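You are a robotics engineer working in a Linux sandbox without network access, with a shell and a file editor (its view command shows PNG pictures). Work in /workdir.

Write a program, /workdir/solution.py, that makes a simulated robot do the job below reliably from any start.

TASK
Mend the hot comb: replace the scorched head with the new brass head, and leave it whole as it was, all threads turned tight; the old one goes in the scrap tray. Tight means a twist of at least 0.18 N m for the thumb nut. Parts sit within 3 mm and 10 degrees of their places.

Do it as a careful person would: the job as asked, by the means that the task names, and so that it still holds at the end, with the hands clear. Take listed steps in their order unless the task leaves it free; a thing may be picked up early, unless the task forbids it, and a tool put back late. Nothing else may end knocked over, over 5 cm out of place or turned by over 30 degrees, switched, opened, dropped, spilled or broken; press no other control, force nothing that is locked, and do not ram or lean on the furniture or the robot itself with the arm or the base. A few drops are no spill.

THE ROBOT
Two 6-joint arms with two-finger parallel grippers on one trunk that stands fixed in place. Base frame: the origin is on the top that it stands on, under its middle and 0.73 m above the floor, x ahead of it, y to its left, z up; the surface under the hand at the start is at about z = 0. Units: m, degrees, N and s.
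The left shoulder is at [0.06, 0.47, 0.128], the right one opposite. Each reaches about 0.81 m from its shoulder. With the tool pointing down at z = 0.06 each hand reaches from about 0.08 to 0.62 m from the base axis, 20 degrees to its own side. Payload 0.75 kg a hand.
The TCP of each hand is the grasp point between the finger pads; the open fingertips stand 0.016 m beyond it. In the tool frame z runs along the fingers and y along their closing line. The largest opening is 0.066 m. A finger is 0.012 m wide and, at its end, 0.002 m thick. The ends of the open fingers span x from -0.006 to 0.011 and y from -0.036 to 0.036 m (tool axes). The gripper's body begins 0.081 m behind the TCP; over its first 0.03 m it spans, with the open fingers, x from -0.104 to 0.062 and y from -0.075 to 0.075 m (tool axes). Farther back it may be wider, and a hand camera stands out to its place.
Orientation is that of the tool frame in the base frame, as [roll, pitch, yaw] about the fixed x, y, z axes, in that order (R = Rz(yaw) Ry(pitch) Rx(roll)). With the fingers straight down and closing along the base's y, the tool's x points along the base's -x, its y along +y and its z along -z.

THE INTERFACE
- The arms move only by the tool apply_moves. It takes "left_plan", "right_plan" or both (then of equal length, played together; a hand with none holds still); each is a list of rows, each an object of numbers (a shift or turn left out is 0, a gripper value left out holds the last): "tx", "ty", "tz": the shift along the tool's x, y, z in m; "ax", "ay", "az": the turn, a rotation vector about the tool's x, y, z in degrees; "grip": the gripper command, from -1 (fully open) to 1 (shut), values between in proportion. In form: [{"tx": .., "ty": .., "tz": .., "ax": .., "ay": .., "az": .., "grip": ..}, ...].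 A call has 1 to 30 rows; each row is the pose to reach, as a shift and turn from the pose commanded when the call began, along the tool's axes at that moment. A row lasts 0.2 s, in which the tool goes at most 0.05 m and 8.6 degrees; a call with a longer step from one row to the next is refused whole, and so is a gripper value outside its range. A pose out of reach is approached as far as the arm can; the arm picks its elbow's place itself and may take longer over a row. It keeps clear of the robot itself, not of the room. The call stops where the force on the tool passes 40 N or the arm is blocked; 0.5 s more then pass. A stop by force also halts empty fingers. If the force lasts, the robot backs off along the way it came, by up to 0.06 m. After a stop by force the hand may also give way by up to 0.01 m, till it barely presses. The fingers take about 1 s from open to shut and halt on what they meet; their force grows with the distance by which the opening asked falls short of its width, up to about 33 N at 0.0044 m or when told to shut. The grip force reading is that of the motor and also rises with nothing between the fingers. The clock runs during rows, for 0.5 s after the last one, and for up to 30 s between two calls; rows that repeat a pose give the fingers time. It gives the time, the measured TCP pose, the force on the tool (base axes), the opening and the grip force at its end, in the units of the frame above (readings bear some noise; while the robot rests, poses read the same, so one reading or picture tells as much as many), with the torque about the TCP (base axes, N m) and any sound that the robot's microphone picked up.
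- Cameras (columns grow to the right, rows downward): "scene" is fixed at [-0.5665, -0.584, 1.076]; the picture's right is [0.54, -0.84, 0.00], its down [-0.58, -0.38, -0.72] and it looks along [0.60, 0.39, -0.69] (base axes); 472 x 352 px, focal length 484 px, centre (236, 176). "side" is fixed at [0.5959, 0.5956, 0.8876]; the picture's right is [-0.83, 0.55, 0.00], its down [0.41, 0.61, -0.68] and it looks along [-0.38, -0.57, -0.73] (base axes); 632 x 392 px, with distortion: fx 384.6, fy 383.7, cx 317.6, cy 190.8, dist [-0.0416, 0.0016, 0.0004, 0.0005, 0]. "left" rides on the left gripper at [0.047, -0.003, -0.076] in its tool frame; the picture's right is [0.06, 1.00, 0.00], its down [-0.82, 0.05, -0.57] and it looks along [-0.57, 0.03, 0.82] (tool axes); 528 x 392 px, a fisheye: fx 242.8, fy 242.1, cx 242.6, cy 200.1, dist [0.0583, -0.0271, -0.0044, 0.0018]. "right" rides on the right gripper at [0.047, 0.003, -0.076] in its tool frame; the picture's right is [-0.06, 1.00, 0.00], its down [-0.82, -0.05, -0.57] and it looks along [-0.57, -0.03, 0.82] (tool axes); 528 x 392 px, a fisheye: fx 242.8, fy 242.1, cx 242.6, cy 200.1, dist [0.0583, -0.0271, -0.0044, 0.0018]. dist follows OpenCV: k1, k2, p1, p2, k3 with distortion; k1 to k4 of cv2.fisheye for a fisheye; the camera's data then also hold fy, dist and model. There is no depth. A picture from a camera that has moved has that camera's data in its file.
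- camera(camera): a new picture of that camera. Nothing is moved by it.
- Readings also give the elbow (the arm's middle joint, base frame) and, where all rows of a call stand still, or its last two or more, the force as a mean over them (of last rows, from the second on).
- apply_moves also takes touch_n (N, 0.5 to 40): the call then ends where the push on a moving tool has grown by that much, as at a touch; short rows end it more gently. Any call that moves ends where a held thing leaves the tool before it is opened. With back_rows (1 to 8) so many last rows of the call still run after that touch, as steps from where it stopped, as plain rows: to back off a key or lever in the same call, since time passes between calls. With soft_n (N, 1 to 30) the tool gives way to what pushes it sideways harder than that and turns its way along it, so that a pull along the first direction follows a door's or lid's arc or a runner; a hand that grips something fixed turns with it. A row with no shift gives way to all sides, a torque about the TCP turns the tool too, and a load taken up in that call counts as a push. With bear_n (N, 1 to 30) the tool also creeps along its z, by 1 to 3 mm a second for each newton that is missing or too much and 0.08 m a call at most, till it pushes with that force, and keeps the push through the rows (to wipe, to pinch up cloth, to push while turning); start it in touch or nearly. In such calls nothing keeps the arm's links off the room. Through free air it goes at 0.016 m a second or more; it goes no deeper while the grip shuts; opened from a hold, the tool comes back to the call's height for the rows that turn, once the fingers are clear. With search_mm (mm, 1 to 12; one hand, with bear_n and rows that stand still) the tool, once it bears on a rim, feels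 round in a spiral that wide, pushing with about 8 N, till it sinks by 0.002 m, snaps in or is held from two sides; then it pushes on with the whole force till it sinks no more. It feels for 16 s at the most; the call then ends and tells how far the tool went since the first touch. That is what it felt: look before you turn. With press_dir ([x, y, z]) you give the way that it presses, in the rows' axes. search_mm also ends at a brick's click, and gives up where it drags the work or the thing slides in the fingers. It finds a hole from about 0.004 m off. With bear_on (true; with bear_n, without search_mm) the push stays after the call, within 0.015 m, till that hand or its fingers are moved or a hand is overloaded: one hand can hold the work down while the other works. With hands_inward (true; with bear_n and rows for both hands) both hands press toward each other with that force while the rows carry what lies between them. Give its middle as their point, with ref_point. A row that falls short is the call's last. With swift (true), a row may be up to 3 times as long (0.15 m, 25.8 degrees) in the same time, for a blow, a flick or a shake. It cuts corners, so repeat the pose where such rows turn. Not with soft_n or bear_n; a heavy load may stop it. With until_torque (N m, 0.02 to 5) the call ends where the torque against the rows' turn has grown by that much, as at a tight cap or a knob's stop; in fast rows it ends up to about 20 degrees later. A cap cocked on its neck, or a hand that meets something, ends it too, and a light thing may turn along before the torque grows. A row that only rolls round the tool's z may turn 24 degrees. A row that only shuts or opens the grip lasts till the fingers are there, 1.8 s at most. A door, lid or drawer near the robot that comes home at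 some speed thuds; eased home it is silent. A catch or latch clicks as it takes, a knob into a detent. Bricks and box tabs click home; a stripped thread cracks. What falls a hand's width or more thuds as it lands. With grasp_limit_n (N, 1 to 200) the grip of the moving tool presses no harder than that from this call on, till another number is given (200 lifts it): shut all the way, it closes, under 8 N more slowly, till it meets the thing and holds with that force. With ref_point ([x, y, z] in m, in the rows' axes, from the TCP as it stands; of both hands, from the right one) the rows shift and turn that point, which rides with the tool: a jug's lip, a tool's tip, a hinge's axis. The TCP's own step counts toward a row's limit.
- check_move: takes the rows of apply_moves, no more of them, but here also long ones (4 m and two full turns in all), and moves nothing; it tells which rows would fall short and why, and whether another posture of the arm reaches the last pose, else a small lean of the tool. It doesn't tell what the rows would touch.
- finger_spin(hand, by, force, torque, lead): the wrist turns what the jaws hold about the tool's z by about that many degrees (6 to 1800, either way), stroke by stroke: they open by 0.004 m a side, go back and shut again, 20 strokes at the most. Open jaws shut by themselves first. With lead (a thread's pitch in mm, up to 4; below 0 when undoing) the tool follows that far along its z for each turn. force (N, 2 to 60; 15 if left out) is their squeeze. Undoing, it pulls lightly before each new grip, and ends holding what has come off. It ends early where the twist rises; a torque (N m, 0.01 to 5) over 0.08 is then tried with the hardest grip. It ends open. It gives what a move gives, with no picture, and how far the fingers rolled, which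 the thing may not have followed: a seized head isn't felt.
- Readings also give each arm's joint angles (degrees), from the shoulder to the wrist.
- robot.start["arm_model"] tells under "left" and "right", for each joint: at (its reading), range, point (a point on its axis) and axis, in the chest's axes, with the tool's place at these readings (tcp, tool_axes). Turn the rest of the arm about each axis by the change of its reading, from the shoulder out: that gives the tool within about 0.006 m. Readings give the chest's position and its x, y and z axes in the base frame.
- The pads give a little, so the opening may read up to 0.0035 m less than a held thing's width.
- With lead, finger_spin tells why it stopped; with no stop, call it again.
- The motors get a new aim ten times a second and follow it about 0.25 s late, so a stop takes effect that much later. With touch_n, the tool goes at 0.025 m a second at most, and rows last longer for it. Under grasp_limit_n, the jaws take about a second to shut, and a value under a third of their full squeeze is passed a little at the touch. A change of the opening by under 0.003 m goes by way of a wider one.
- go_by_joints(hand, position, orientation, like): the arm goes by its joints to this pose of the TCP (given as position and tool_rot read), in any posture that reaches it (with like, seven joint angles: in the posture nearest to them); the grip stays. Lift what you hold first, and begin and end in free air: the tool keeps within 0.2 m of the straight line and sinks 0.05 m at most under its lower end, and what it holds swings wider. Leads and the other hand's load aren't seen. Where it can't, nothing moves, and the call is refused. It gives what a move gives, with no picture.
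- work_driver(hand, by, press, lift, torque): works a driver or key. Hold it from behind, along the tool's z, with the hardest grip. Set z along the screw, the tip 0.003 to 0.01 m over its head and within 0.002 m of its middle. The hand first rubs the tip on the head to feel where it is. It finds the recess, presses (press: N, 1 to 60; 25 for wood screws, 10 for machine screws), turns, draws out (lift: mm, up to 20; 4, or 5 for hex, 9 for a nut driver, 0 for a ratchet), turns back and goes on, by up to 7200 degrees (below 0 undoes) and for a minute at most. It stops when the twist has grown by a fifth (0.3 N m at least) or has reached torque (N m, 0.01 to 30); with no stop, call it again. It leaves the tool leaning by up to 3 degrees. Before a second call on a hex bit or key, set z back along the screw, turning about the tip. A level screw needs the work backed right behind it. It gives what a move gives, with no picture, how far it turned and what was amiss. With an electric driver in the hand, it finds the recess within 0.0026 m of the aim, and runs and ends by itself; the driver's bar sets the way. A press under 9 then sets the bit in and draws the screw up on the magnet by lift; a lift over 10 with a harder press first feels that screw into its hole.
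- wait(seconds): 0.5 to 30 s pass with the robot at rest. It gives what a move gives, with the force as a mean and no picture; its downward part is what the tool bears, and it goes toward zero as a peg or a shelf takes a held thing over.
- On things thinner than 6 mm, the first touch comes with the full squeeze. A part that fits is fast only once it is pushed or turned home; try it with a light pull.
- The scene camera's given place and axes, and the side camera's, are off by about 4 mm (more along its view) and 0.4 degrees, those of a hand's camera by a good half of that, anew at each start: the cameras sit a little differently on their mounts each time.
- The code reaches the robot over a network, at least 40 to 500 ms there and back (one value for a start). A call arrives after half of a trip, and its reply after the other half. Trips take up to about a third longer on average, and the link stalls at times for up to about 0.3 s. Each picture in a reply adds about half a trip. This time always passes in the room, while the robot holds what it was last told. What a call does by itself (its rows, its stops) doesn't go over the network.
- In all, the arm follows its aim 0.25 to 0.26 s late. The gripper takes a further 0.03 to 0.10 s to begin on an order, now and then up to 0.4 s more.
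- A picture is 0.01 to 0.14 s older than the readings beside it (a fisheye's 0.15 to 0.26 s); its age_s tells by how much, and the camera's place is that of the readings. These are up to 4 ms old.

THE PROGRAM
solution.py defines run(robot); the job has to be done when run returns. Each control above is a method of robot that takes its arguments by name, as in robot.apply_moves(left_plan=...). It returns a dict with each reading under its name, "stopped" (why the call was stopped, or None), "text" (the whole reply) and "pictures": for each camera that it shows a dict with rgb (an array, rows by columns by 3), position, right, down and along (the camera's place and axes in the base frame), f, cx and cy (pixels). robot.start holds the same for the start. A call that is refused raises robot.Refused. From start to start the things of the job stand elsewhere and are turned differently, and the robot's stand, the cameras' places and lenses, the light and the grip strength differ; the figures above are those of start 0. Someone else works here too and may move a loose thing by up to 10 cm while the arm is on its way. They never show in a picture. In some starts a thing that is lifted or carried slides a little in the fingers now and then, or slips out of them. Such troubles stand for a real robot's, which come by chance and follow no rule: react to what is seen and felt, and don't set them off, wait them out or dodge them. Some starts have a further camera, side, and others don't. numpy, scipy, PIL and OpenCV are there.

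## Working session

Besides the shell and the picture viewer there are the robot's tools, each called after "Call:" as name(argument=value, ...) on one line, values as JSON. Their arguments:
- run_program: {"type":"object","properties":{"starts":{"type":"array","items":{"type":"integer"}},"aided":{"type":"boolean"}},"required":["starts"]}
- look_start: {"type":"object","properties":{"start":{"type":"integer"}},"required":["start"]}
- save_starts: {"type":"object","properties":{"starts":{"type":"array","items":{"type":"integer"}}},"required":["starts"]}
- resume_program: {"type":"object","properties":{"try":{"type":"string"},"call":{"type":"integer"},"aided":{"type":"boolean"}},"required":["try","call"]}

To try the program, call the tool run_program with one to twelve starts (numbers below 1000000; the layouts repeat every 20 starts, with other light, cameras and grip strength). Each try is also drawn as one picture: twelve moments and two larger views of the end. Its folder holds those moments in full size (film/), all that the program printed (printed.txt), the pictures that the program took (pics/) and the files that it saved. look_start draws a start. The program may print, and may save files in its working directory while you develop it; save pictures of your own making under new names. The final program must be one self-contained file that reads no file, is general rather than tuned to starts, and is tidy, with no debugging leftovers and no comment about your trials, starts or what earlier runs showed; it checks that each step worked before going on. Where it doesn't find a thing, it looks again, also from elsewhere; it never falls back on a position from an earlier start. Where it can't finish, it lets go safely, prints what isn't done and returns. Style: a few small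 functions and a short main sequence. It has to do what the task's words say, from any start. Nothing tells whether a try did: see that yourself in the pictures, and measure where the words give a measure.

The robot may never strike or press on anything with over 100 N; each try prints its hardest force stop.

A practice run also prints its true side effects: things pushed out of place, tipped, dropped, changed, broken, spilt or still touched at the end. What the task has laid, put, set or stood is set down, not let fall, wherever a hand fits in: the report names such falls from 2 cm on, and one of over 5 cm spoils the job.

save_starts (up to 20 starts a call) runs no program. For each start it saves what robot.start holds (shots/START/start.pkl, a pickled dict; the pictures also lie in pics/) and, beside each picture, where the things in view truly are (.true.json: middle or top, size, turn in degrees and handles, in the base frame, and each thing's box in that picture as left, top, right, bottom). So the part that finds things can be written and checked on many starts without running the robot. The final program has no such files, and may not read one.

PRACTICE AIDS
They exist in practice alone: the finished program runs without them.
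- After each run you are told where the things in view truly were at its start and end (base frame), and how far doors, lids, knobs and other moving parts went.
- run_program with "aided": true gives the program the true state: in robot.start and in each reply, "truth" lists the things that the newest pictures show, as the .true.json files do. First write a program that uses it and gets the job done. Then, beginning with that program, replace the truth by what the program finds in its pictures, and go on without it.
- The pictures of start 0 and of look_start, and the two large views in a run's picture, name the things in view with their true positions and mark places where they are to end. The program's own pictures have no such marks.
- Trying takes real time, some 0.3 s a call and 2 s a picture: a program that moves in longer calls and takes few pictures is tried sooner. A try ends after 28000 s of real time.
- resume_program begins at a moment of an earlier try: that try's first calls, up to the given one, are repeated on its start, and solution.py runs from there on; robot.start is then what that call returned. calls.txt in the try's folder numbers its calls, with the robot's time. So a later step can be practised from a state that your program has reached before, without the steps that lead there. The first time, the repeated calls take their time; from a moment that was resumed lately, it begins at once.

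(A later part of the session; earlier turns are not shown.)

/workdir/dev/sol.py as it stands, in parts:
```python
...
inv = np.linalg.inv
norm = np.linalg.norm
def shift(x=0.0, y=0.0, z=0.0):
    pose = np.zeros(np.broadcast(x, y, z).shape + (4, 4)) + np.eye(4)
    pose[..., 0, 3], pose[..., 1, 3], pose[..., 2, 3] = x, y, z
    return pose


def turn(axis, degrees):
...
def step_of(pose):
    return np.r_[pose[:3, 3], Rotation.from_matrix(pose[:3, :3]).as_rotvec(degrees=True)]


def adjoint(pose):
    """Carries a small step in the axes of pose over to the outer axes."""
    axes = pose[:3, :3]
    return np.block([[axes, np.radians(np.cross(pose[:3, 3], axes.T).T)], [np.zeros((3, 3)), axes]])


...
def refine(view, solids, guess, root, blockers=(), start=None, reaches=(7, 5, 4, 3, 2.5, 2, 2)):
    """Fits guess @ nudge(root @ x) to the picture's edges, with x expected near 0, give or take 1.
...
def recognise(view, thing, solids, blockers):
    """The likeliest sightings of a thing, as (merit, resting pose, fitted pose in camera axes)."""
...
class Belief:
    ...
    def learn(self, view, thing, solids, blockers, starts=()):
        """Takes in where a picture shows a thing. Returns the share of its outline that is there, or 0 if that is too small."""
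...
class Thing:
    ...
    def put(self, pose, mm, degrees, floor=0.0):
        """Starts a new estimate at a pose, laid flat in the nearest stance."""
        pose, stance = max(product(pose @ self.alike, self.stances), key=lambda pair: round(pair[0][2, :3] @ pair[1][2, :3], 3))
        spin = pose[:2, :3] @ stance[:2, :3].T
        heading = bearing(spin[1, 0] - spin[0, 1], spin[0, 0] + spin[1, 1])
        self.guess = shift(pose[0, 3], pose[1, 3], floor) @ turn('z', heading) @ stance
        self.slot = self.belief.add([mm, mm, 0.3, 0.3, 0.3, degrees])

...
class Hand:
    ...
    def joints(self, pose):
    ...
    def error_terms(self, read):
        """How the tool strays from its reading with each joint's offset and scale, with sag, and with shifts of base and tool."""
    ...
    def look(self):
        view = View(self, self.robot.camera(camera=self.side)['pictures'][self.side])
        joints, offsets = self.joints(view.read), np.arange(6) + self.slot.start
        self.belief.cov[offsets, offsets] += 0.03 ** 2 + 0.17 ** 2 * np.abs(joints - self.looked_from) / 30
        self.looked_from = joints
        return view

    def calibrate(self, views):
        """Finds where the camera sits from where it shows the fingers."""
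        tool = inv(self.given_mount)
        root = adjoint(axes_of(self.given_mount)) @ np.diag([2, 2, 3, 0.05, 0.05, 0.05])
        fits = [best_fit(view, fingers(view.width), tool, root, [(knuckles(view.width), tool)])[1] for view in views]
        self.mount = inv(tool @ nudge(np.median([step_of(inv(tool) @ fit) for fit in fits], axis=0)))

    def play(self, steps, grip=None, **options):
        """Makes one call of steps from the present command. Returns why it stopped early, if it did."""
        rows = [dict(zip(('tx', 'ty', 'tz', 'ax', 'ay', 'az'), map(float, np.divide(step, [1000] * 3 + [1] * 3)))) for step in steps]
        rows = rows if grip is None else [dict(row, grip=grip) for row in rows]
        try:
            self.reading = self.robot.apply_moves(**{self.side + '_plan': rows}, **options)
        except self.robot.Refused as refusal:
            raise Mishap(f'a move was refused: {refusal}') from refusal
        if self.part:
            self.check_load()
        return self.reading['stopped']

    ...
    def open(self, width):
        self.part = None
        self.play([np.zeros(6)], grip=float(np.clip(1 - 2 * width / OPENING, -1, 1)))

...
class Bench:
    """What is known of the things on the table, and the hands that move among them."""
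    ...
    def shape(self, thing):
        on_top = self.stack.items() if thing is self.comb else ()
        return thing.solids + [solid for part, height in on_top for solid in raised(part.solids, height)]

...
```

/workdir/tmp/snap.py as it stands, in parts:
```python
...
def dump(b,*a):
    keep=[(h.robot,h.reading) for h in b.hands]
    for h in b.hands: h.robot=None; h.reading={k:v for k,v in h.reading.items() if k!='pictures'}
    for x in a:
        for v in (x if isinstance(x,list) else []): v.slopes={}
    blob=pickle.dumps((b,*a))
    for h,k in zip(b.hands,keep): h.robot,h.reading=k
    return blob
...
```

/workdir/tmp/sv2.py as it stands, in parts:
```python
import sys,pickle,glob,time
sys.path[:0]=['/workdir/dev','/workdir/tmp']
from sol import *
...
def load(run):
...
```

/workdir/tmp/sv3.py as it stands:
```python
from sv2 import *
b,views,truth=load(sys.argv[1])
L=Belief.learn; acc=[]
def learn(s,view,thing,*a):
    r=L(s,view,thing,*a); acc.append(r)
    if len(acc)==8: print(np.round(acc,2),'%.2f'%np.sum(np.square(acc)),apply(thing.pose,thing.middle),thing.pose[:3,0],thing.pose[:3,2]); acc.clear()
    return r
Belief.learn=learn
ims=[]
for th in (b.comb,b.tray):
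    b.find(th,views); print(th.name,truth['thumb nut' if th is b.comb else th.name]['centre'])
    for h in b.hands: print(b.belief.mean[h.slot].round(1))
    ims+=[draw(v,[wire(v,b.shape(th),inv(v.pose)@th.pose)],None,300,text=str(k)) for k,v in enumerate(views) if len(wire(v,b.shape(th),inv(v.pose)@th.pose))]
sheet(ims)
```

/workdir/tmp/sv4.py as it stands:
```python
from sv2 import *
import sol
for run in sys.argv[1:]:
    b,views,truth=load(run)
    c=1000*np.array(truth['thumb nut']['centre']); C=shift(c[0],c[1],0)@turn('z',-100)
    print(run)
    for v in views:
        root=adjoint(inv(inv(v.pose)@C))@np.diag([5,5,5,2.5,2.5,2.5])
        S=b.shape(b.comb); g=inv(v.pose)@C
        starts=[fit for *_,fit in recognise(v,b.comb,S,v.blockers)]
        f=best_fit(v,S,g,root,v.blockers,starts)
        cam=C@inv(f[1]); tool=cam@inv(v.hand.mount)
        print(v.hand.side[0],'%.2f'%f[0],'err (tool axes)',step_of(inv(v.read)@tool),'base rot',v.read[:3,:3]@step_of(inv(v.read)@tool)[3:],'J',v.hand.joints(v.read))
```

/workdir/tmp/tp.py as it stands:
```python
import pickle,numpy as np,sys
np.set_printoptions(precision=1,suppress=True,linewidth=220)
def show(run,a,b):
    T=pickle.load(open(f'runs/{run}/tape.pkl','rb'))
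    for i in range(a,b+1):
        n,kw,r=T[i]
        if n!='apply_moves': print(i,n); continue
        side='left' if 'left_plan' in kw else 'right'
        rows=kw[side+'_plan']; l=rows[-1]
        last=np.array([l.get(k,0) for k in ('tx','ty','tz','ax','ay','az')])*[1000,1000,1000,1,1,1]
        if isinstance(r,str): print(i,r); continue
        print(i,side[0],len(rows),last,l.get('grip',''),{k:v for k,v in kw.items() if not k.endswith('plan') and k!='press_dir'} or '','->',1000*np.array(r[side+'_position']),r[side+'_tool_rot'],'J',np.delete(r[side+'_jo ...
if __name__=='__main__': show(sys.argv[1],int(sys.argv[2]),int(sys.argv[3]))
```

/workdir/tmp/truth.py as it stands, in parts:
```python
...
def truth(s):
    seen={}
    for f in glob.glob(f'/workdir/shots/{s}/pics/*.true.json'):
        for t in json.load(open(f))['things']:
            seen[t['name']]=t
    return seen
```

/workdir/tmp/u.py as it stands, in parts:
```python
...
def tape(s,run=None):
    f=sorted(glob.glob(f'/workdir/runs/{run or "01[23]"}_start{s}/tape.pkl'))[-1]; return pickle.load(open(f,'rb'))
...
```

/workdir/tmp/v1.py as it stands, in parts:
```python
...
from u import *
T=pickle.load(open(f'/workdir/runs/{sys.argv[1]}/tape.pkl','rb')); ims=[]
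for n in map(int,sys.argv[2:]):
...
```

View /workdir/tmp/a.png

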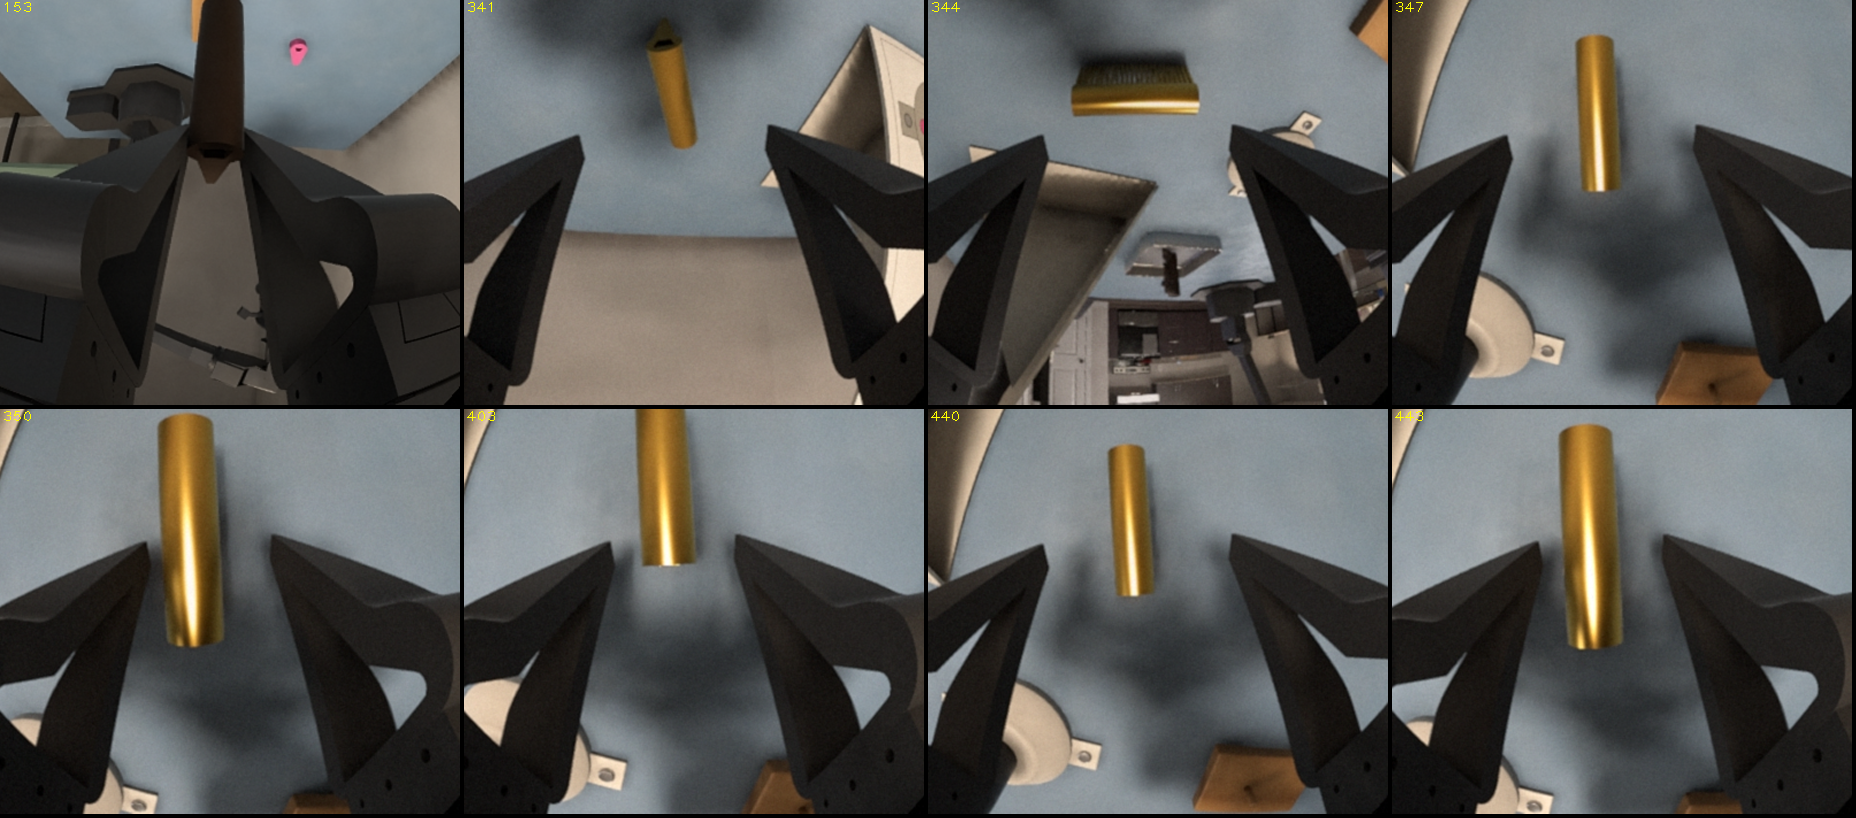

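```bash
cd /workdir; python tmp/tp.py 025_start165 473 478 | cut -c1-200;  python tmp/tp.py 025_start165 523 528 | cut -c1-200; sed -n '1,12p;40,60p' runs/025_start160/log.txt | cut -c1-200; cd tmp; python sv4.py ../runs/025_start160; python sv3.py ../runs/025_start160
```

```text
473 r 1 [0. 0. 0. 0. 0. 0.] -0.906060606060606  -> [ 425.6 -164.8   30.4] [179.8, -31.2, -169.4] J [ 34.7  52.7  49.   13.  106.7  24.7] F [16.5, 9.9, -2.6] w 0.063 
474 r 8 [ -1.8   1.5 -70.7  -0.3   0.1   0.5]   -> [ 451.4 -157.7   86.4] [179.1, -30.0, -168.9] J [ 33.9  62.   19.9  14.7 125.   28.5] F [-10.8, -7.1, -0.7] w 0.063 
475 r 1 [0. 0. 0. 0. 0. 0.] -1.0  -> [ 451.7 -157.3   84.7] [179.1, -29.9, -169.1] J [ 33.8  62.1  19.9  14.8 124.7  28.7] F [5.5, 3.1, 2.0] w 0.066 
476 camera
477 r 16 [ 36.6   0.3  -4.7  13.7 -50.8  18.7]   -> [ 423.  -165.4  100.1] [-164.5, 21.8, 179.0] J [ 50.8  24.7  84.1 -27.9  72.6  63.6] F [6.3, 8.3, -1.7] w 0.066 
478 r 10 [ 73.3  -9.2   3.2 -16.3 -20.2  -8.8]   -> [ 356.7 -172.8   83.9] [-174.2, 41.5, -167.3] J [ 60.4   7.  121.2 -57.2  41.3  91.1] F [0.1, 0.3, 3.1] w 0.066 
523 r 1 [0. 0. 0. 0. 0. 0.] -0.906060606060606  -> [ 403.3 -167.2   28.7] [179.8, -31.4, -169.7] J [ 35.7  47.8  59.   13.4 101.8  24.8] F [12.5, 7.8, -3.3] w 0.063 
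524 r 8 [ -2.   -0.3 -70.4  -0.3   0.1   0.6]   -> [ 441.5 -160.    98.6] [179.3, -30.3, -169.6] J [ 34.1  56.   29.2  14.6 121.8  28.6] F [-15.7, -9.9, -2.6] w 0.063 
525 r 1 [0. 0. 0. 0. 0. 0.] -1.0  -> [ 441.7 -160.1   98.7] [179.3, -30.6, -169.9] J [ 34.   56.5  28.4  15.  122.4  29. ] F [-14.8, -9.6, -1.5] w 0.066 
526 camera
527 r 16 [ 94.   -4.9 -18.4  22.  -67.5  21.9]   -> [ 371.8 -177.5  156.5] [-155.2, 39.1, -177.0] J [ 62.5  15.3  95.1 -45.9  79.7  81.2] F [5.0, 9.3, -0.7] w 0.066 
528 r 12 [112.5  25.   34.4 -24.3 -23.2  -3.6]   -> [ 312.3 -168.4   73.5] [-178.9, 62.8, -172.8] J [ 75.   11.7 132.9 -89.6  56.1 138.8] F [-8.6, -12.4, 21.7] w 0.066 
[23] find comb 8 True [206.1 -11.7  -0. ] [206.1 -11.7  14.6] truth [175 -15 229] y-100.0 t0
[23] find brass head 8 True [  84.5 -218.1    9.2] [  91.3 -255.8    6.5] truth [  76 -257    7] y-7.0 t90
[23] find scrap tray 8 True [258.3 233.8  -0.2] [258.3 233.8  12.3] truth [230 230  13] y-100.0 t0
[29]   see comb 0.71 |x| 2.9 at [197.4  -8.6   0.2] yaw -102.1 dhand [ 6.   0.3  3.2 -0.2 -0.2  0.1]
[31]   roll (-90,)  t 102.9 p [196.4  -6.4 252. ] w 65.9 F [-1.5, -3.1, -1.3] M [0.1, -0.13, 0.03]  
[32]   see comb 0.79 |x| 1.7 at [197.5 -10.    0.2] yaw -102.1 dhand [ 1.8 -0.1  0.3 -0.1 -0.   0.1]
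[33]   roll (180,)  t 106.4 p [197.3  -5.2 250. ] w 65.9 F [-0.2, -2.5, -1.3] M [0.17, -0.01, 0.03]  
[34]   see comb 0.77 |x| 2.3 at [196.9  -9.7   0.2] yaw -102.1 dhand [ 1.4 -1.6 -0.1  0.  -0.2  0.1]
[35]   roll (-90,)  t 108.8 p [197.2  -4.8 250.4] w 65.9 F [0.4, 0.8, 0.5] M [0.01, 0.03, 0.03]  
[36]   see comb 0.77 |x| 1.5 at [196.8  -9.9   0.2] yaw -102.1 dhand [0.  0.5 0.1 0.1 0.1 0.1]
[41]   approach [ 0.7  0.5  0.2 -0.1  1.1 -0.2]  t 115.4 p [195.3 -11.7 242.5] w 65.9 F [-0.6, -1.8, -3.6] M [0.26, 0.02, -0.01]  
[43]   roll (np.float64(153.1566876596465),)  t 118.7 p [197.9 -13.6 243.5] w 42.0 F [3.6, 13.7, 6.1] M [-0.26, -0.03, -0.03]  
[83]   roll (np.float64(160.02732772989233),)  t 206.9 p [193.3  -9.8 240.4] w 65.5 F [-1.8, -2.7, -0.7] M [-0.03, 0.11, 0.02]  
[85]   see comb 0.69 |x| 1.3 at [197.1  -9.8   0.2] yaw -101.9 dhand [-1.4 -0.5  1.1 -0.1  0.3 -0.1]
[85]   on rod thumb nut 225.2805891120467 col 0.75 truth [175 -14 235] y-136.0 t0
     opt 4.9[85] PLAN thumb nut right w 26.0 pick [195.7 -13.7 246.7] lean 30 hd 78 goal [ 220. -220.    0.] lean 30 hd 120 direct
[87]   see comb 0.68 |x| 0.9 at [197.   -9.8   0.2] yaw -101.8 dhand [-0.1  0.   0.4 -0.   0.   0. ]
[90]   see comb 0.66 |x| 0.7 at [197.   -9.8   0.2] yaw -101.8 dhand [ 0.4 -0.2 -0.3 -0.  -0.1  0. ]
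[94]   approach [ 0.4 -0.4  1.2  0.  -0.1 -0. ]  t 223.4 p [196.  -13.6 245.4] w 49.6 F [-0.1, -1.0, 2.3] M [-0.18, 0.13, -0.01]  
[95]   shut ()  t 224.7 p [193.7 -13.  244.4] w 25.5 F [-1.0, -4.9, -0.2] M [0.15, -0.09, -0.03]  
[98]   load 0.54/0.64/0.65 slip [-2.6 -0.   1.3  0.1 -0.8  0.4] in comb [ -2.6  -2.  251.9  -0.2   0.3  -0.1] mid [194.8  -8.4 262.1] truth [175 -15 263] y-136.0 t0
[101]   load 0.62/0.62/0.61 slip [-2.6  0.1  1.   0.1 -0.  -0.3] in comb [198.1  68.6  35.9   1.5   0.1  43. ] mid [ 223.2 -218.1   45. ] truth [ 208 -221   46] y-94.0 t1
[105]   approach [ 1.1  0.4  1.  -0.  -0.1  0.4]  t 242.9 p [ 222.7 -225.2   26.3] w 25.5 F [-2.8, -1.6, 1.1] M [0.03, -0.09, -0.08]  
[106]   press (4,) {'rows': 8} t 245.2 p [ 224.1 -223.6   19.6] w 25.5 F [-0.5, -3.0, 9.9] M [-0.08, 0.02, 0.13]  
[110]   see thumb nut 0.61 |x| 0.8 at [ 223.1 -220.5    0. ] yaw -59.9 dhand [3.5 1.5 0.3 0.1 0.  0.3]
     opt 5.1[110] PLAN heat guard left w 26.5 pick [196.1  -7.9 226.9] lean 30 hd -102 goal [ 70. 170.   0.] lean 30 hd -150 direct
[115]   see comb 0.59 |x| 2.9 at [194.3  -8.7   0.2] yaw -101.5 dhand [-2.9 14.2  3.9  1.2 -0.6  0.7]
[118]   see comb 0.57 |x| 2.2 at [194.6  -8.6   0.2] yaw -101.5 dhand [ 0.6  0.5  2.6  0.1 -0.2  0.1]
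[123]   approach [ 1.3 -1.4  1.1  0.5  0.8 -0. ]  t 275.6 p [193.2  -6.6 225.3] w 50.0 F [-3.8, 8.0, -3.2] M [-0.22, -0.02, 0.05]  
[124]   shut ()  t 276.8 p [195.6  -6.4 225.4] w 25.5 F [-1.0, 4.1, 0.4] M [0.02, 0.02, -0.03]  
[127]   load 0.47/0.84/0.85 slip [-1.2 -0.1 -7.  -1.1 -1.  -2.2] in comb [ -4.1  -0.3 257.8  -0.4  -0.2   2.5] mid [192.5 -18.5 264.1] truth [173 -27 259] y-100.0 t0
[130]   load 0.88/0.87/0.88 slip [-1.3 -0.1 -6.8 -1.5 -1.2 -3. ] in comb [-146.3 -160.4   34.     0.8   -1.8  -48. ] mid [ 55.8 160.4  41.2] truth [ 42 161  35] y-154.0 t3
[136] MISHAP ('stopped in row 2 (left hand): the force on the tool passed its limit at 47 N (the readings are from after the stop); the commanded pose is now the measured one',) 
../runs/025_start160
r 0.73 err (tool axes) [ 2.97  7.72 -3.84 -1.52 -1.89 -7.77] base rot [ 1.8  -1.57  7.79] J [ 69.89  -3.66  70.75  -0.29 112.93  59.46]
r 0.68 err (tool axes) [ 2.84  5.2  -1.76  1.95 -0.34 -6.58] base rot [ 0.17 -2.01  6.57] J [ 26.64 -11.09  77.3    0.39 113.79 -57.85]
r 0.69 err (tool axes) [-0.79  4.67 -2.64  2.27  0.71 -6.52] base rot [ 0.92 -2.17  6.53] J [ 42.59  15.27  49.57  -0.13 115.39 -87.36]
r 0.25 err (tool axes) [ 5.89 -2.86  1.94  0.84  3.01  1.85] base rot [ 0.85 -2.99 -1.87] J [  30.69   27.05   33.13    0.39  119.7  -149.37]
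l 0.73 err (tool axes) [-4.    2.68 -2.6  -1.95 -3.79 -0.32] base rot [ 1.24 -4.08  0.3 ] J [-69.9   -3.35  70.46   0.14 113.13 -59.54]
l 0.68 err (tool axes) [ 8.18  4.89  0.79 -2.44  3.47 -0.44] base rot [ 3.68 -2.11  0.43] J [-27.23 -11.07  77.08  -0.28 114.14  57.35]
l 0.70 err (tool axes) [ 8.43 -0.02 -0.54 -0.57  3.87 -0.61] base rot [ 2.61 -2.91  0.61] J [-42.55  14.93  50.22   0.19 114.86  87.34]
l 0.00 err (tool axes) [ 0.  0.  0. -0. -0. -0.] base rot [-0.  0.  0.] J [-30.57  26.    34.45  -0.19 119.57 149.37]
[0.74 0.73 0.68 0.65 0.57 0.71 0.   0.  ] 2.79 [206.1  -11.7   14.65] [-0.24 -0.97 -0.  ] [-0. -0.  1.]
[0.8  0.59 0.58 0.54 0.55 0.6  0.4  0.  ] 2.45 [182.19 -13.4   14.66] [0.18 0.98 0.  ] [-0. -0.  1.]
[0.74 0.73 0.67 0.63 0.57 0.7  0.   0.  ] 2.76 [205.76 -11.89  14.64] [-0.24 -0.97 -0.  ] [-0. -0.  1.]
[0.79 0.59 0.57 0.54 0.48 0.6  0.62 0.  ] 2.57 [202.5  -12.14  14.65] [0.23 0.97 0.  ] [-0. -0.  1.]
[0.76 0.72 0.66 0.64 0.6  0.7  0.   0.  ] 2.78 [204.51 -12.16  14.64] [-0.23 -0.97 -0.  ] [-0. -0.  1.]
[0.6  0.76 0.57 0.55 0.47 0.61 0.   0.  ] 2.17 [202.5  -11.12  14.65] [0.24 0.97 0.  ] [-0. -0.  1.]
comb [0.175, -0.015, 0.229]
[-1.1  0.6 -1.7 -1.6 -1.3 -6.1 -1.6  0.7  0.6  0.1 -0.5 -0.3  0.3 -0.3  0.   0.9  0.2  0.3  0.4 -0.  -0.3  0.3 -0.1]
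[ 1.8  0.6 -0.6  4.8 -0.2  0.6 -1.1  0.2  1.2 -0.  -0.  -1.1  0.2 -0.1  0.3 -0.5  0.4  0.1 -0.  -0.   0.1 -0.   0. ]
[0.67 0.   0.55 0.   0.56 0.   0.   0.  ] 1.07 [248.62 235.94  12.47] [-0.14 -0.99 -0.  ] [-0. -0.  1.]
[0.67 0.   0.55 0.   0.56 0.   0.   0.  ] 1.06 [248.64 235.86  12.47] [0.14 0.99 0.  ] [-0. -0.  1.]
[0.53 0.68 0.46 0.   0.42 0.47 0.7  0.54] 2.12 [242.59 233.49  12.38] [0.18 0.98 0.  ] [-0. -0.  1.]
[0.51 0.67 0.45 0.   0.41 0.46 0.7  0.56] 2.09 [242.27 233.32  12.38] [-0.18 -0.98 -0.  ] [-0. -0.  1.]
[0.56 0.   0.   0.   0.55 0.43 0.   0.  ] 0.81 [296.79 234.85  12.46] [-0.2  -0.98 -0.  ] [ 0. -0.  1.]
[0.57 0.   0.   0.   0.55 0.43 0.   0.  ] 0.81 [297.12 234.79  12.46] [0.2  0.98 0.  ] [ 0. -0.  1.]
scrap tray [0.23, 0.23, 0.013]
[-0.2  0.5 -1.3 -1.  -1.9 -7.4 -0.6 -0.4 -0.2  0.3 -0.2  0.6  0.1 -0.2  1.   0.6  0.6  0.7 -0.  -0.   0.   0.2 -0.2]
[ 0.6  0.2 -0.5  5.   0.   1.2 -0.6 -0.5 -0.5 -0.   0.5 -1.2 -0.1 -0.1  0.3 -0.3  0.3  0.  -0.1 -0.  -0.   0.   0. ]
```

View /workdir/tmp/a.png

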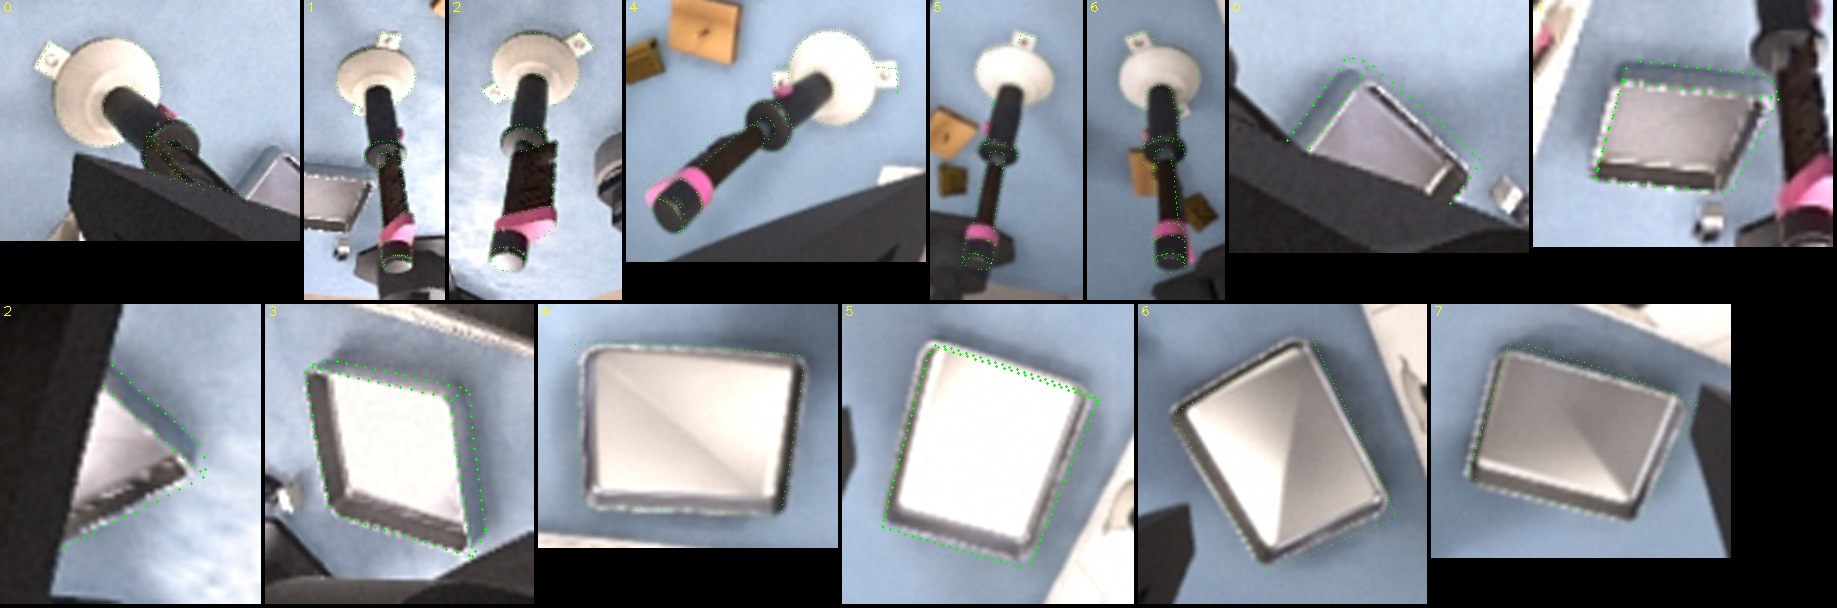

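```bash
cd /workdir/tmp; cat > pr1.py <<'EOF'
import sys,pickle
sys.path[:0]=['/workdir/dev','/workdir/tmp']
from sol import *
out=[]
for run in sys.argv[2:]:
    T=pickle.load(open(run+'/tape.pkl','rb'))[:42]
    class R: start=T[0][2]
    r=R(); b=Bench(r); views=[]; truth={}; last=r.start
    for n,kw,rep in T:
        if isinstance(rep,str): break
        for t in rep.get('truth') or []: truth.setdefault(t['name'],t)
        if n=='apply_moves': last=rep
        if n=='camera':
            h=[h for h in b.hands if h.side==kw['camera']][0]; h.reading=last; r.camera=lambda camera:rep; views.append(h.look())
    for h in b.hands: h.calibrate([v for v in views[:8] if v.hand is h])
    c=1000*np.array(truth['thumb nut']['centre']); C=shift(c[0],c[1],0)@turn('z',-100)
    S=b.shape(b.comb)
    for h in b.hands:
        i=np.arange(6)+h.slot.start; b.belief.cov[i,i]=np.square([1.2,1.2,1.2,3,3,3])
    sight={v:recognise(v,b.comb,S,v.blockers) for v in views[:8]}
    b.comb.put(C,0.4,0.3)
    order=sorted(views[:8],key=lambda v:-max([m for m,p,f in sight[v] if norm(p[:2,3]-c[:2])<80],default=0))+views[8:]
    for v in order: b.belief.learn(v,b.comb,S,v.blockers,[f for *_,f in sight.get(v,[])])
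    line=''
    for v in views:
        g=inv(v.pose)@C; root=adjoint(inv(g))@np.diag([6,6,6,1.5,1.5,1.5])
        score,fit,x,cov=refine(v,S,g,root,v.blockers)
        line+=' %.2f'%score
        if score<0.58: continue
        tool=C@inv(fit)@inv(v.hand.mount)
        A=adjoint(v.hand.mount)@np.diag([6,6,6,1.5,1.5,1.5])
        out.append(dict(run=run,side=v.hand.side,y=step_of(inv(v.read)@tool),cov=A@cov@A.T,E=v.hand.error_terms(v.read),J=v.hand.joints(v.read),read=v.read))
    print(run[-12:],line,flush=True)
pickle.dump(out,open(sys.argv[1],'wb'))
EOF
R=($(ls -d ../runs/02[245]_*)); (timeout 560 python pr1.py pa.pkl ${R[@]:0:18} > o1.txt 2>&1 &); timeout 560 python pr1.py pb.pkl ${R[@]:18} > o2.txt 2>&1; sleep 15; cat o1.txt o2.txt
```

```text
022_start120  0.76 0.71 0.76 0.00 0.73 0.72 0.72 0.00 0.70 0.78 0.78 0.72
022_start121  0.63 0.70 0.71 0.56 0.82 0.66 0.67 0.00 0.69 0.71 0.71 0.70
022_start122  0.74 0.71 0.71 0.72 0.73 0.61 0.65 0.00 0.73 0.75 0.72 0.72
022_start125  0.82 0.63 0.67 0.71 0.67 0.75 0.73 0.71 0.67 0.71 0.72 0.67
022_start126  0.63 0.68 0.63 0.71 0.84 0.71 0.73 0.78 0.69 0.71 0.75 0.70
022_start128  0.66 0.62 0.65 0.63 0.80 0.71 0.69 0.00 0.64 0.66 0.70 0.66
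022_start129  0.67 0.66 0.63 0.73 0.82 0.74 0.75 0.76 0.76 0.80 0.76 0.77
022_start130  0.65 0.65 0.69 0.61 0.72 0.71 0.72 0.00 0.69 0.71 0.69 0.70
022_start132  0.67 0.67 0.72 0.74 0.78 0.75 0.69 0.84 0.68 0.75 0.71 0.70
022_start135  0.68 0.68 0.71 0.69 0.68 0.60 0.57 0.55 0.64 0.70 0.71 0.68
022_start136  0.68 0.68 0.71 0.00 0.71 0.74 0.68 0.74 0.67 0.70 0.74 0.71
022_start139  0.70 0.64 0.67 0.74 0.00 0.75 0.75 0.76 0.69 0.76 0.73 0.70
024_start140  0.72 0.65 0.69 0.00 0.71 0.68 0.69 0.00 0.68 0.75 0.71 0.68
024_start145  0.80 0.62 0.66 0.73 0.70 0.78 0.74 0.75 0.65 0.71 0.71 0.69
024_start147  0.75 0.67 0.69 0.74 0.66 0.77 0.74 0.69 0.69 0.76 0.73 0.71
024_start149  0.71 0.63 0.51 0.68 0.72 0.72 0.70 0.76 0.70 0.74 0.75 0.72
024_start150  0.64 0.69 0.70 0.66 0.74 0.71 0.76 0.00 0.69 0.69 0.70 0.72
024_start151  0.73 0.73 0.71 0.00 0.77 0.73 0.72 0.78 0.67 0.75 0.75 0.71
024_start152  0.71 0.72 0.74 0.78 0.78 0.76 0.71 0.78 0.72 0.76 0.77 0.76
024_start153  0.73 0.67 0.70 0.69 0.75 0.71 0.67 0.00 0.68 0.76 0.73 0.72
024_start154  0.69 0.62 0.66 0.00 0.78 0.72 0.72 0.85 0.72 0.77 0.77 0.74
024_start157  0.75 0.68 0.72 0.70 0.65 0.71 0.63 0.74 0.70 0.76 0.74 0.72
024_start158  0.72 0.70 0.69 0.85 0.77 0.78 0.69 0.82 0.70 0.77 0.72 0.73
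024_start159  0.66 0.64 0.69 0.78 0.00 0.76 0.79 0.76 0.68 0.71 0.73 0.72
025_start160  0.75 0.69 0.74 0.00 0.72 0.70 0.71 0.00 0.74 0.79 0.77 0.78
025_start161  0.70 0.73 0.73 0.72 0.75 0.60 0.61 0.00 0.73 0.73 0.76 0.74
025_start162  0.73 0.73 0.70 0.73 0.76 0.69 0.71 0.00 0.73 0.77 0.76 0.75
025_start163  0.74 0.67 0.69 0.00 0.77 0.76 0.68 0.67 0.73 0.76 0.76 0.73
025_start164  0.69 0.66 0.68 0.64 0.64 0.78 0.77 0.78 0.63 0.71 0.71 0.66
025_start165  0.82 0.66 0.70 0.72 0.69 0.76 0.75 0.78 0.70 0.75 0.71 0.69
025_start166  0.00 0.68 0.67 0.71 0.00 0.70 0.75 0.79 0.69 0.75 0.75 0.70
025_start168  0.67 0.65 0.71 0.66 0.78 0.63 0.65 0.00 0.68 0.72 0.72 0.70
025_start169  0.68 0.60 0.51 0.63 0.79 0.74 0.67 0.68 0.72 0.72 0.73 0.73
025_start175  0.67 0.69 0.73 0.72 0.78 0.75 0.71 0.67 0.69 0.73 0.73 0.73
025_start176  0.62 0.60 0.64 0.00 0.74 0.74 0.73 0.88 0.69 0.75 0.79 0.75
025_start179  0.68 0.68 0.69 0.77 0.00 0.75 0.78 0.78 0.70 0.76 0.76 0.74
```

```bash
cd /workdir/tmp; cat > pr2.py <<'EOF'
import pickle,numpy as np
from scipy.optimize import minimize
from scipy.linalg import block_diag
np.set_printoptions(precision=2,suppress=True,linewidth=200)
D=pickle.load(open('pa.pkl','rb'))+pickle.load(open('pb.pkl','rb'))
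G={}
for d in D: G.setdefault((d['run'],d['side']),[]).append(d)
print(len(D),len(G))
Y=np.array([np.r_[d['read'][:3,:3]@d['y'][:3],d['read'][:3,:3]@d['y'][3:]] for d in D])
print('mean',Y.mean(0),'sd',Y.std(0),'max',np.abs(Y).max(0))
P=[(np.concatenate([d['y'] for d in g]),np.vstack([d['E'] for d in g]),block_diag(*[d['cov'] for d in g]),len(g),g[0]['side']) for g in G.values()]
idx=[0,1,2,3,4,5, 6,7,8,9,10,11, 12,13, 14,14,15, 16,16,17, 18,18,18]
def nll(p,mean=None):
    s=np.exp(p[:19])[idx]; n=np.exp(p[19:21]); t=0
    for y,E,C,k,side in P:
        S=E*s**2@E.T+C+np.diag(np.tile(np.repeat(n**2,3),k)); L=np.linalg.cholesky(S); z=np.linalg.solve(L,y)
        t+=0.5*z@z+np.log(np.diag(L)).sum()
    return t
p0=np.log([2]*12+[1]*2+[3,3,.8,.8,.3,1,.2])
r0=minimize(lambda q:nll(np.r_[p0[:19],q]),p0[19:]); print('present',r0.fun,np.exp(r0.x))
r=minimize(nll,p0,method='L-BFGS-B',bounds=[(-3,2.5)]*21); e=np.exp(r.x); print('fit',r.fun,'\noffs',e[:6],'\nslopes',e[6:12],'\nsag',e[12:14],'base',e[14:16],'tool',e[16:19],'noise',e[19:])
s=e[:19][idx]; X=[]
for y,E,C,k,side in P:
    S=E*s**2@E.T+C+np.diag(np.tile(np.repeat(e[19:]**2,3),k)); X.append(s**2*(E.T@np.linalg.solve(S,y)))
X=np.array(X); print('post mean',X.mean(0)); print('post sd',X.std(0)); print('post max',np.abs(X).max(0)); print(np.corrcoef(X[:,:6].T))
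EOF
timeout 500 python pr2.py
```

```text
402 72
mean [ 1.33  0.86  1.7  -0.3  -0.5   0.69] sd [4.12 6.28 2.61 1.78 1.86 2.78] max [11.24 18.62  9.54  4.7   5.28 10.31]
present 1718.509140841804 [0.19 0.24]
fit 1345.075664197418 
offs [0.71 0.05 0.55 2.41 1.48 2.53] 
slopes [0.19 0.22 1.04 8.01 0.61 0.44] 
sag [0.55 0.05] base [3.62 2.85] tool [0.9  0.05 0.11] noise [0.17 0.24]
post mean [ 0.24 -0.   -0.29 -0.62  0.34 -0.53  0.02  0.03  0.56  0.7   0.22 -0.25  0.28 -0.   -0.38  0.31  1.86  0.22  0.01 -0.   -0.04  0.02 -0.  ]
post sd [0.56 0.   0.25 2.32 1.38 2.44 0.05 0.05 0.6  3.89 0.26 0.29 0.38 0.   3.56 2.48 1.15 0.68 0.66 0.   0.07 0.06 0.  ]
post max [ 1.33  0.01  0.95  5.08  2.78  7.79  0.16  0.25  2.25 15.81  1.05  1.4   1.08  0.01  9.52  6.12  4.47  1.97  1.69  0.    0.24  0.2   0.02]
[[ 1.    0.16  0.13 -0.78  0.03 -0.36]
 [ 0.16  1.    0.45 -0.06 -0.21  0.03]
 [ 0.13  0.45  1.   -0.16  0.28  0.16]
 [-0.78 -0.06 -0.16  1.   -0.19  0.16]
 [ 0.03 -0.21  0.28 -0.19  1.    0.11]
 [-0.36  0.03  0.16  0.16  0.11  1.  ]]
```

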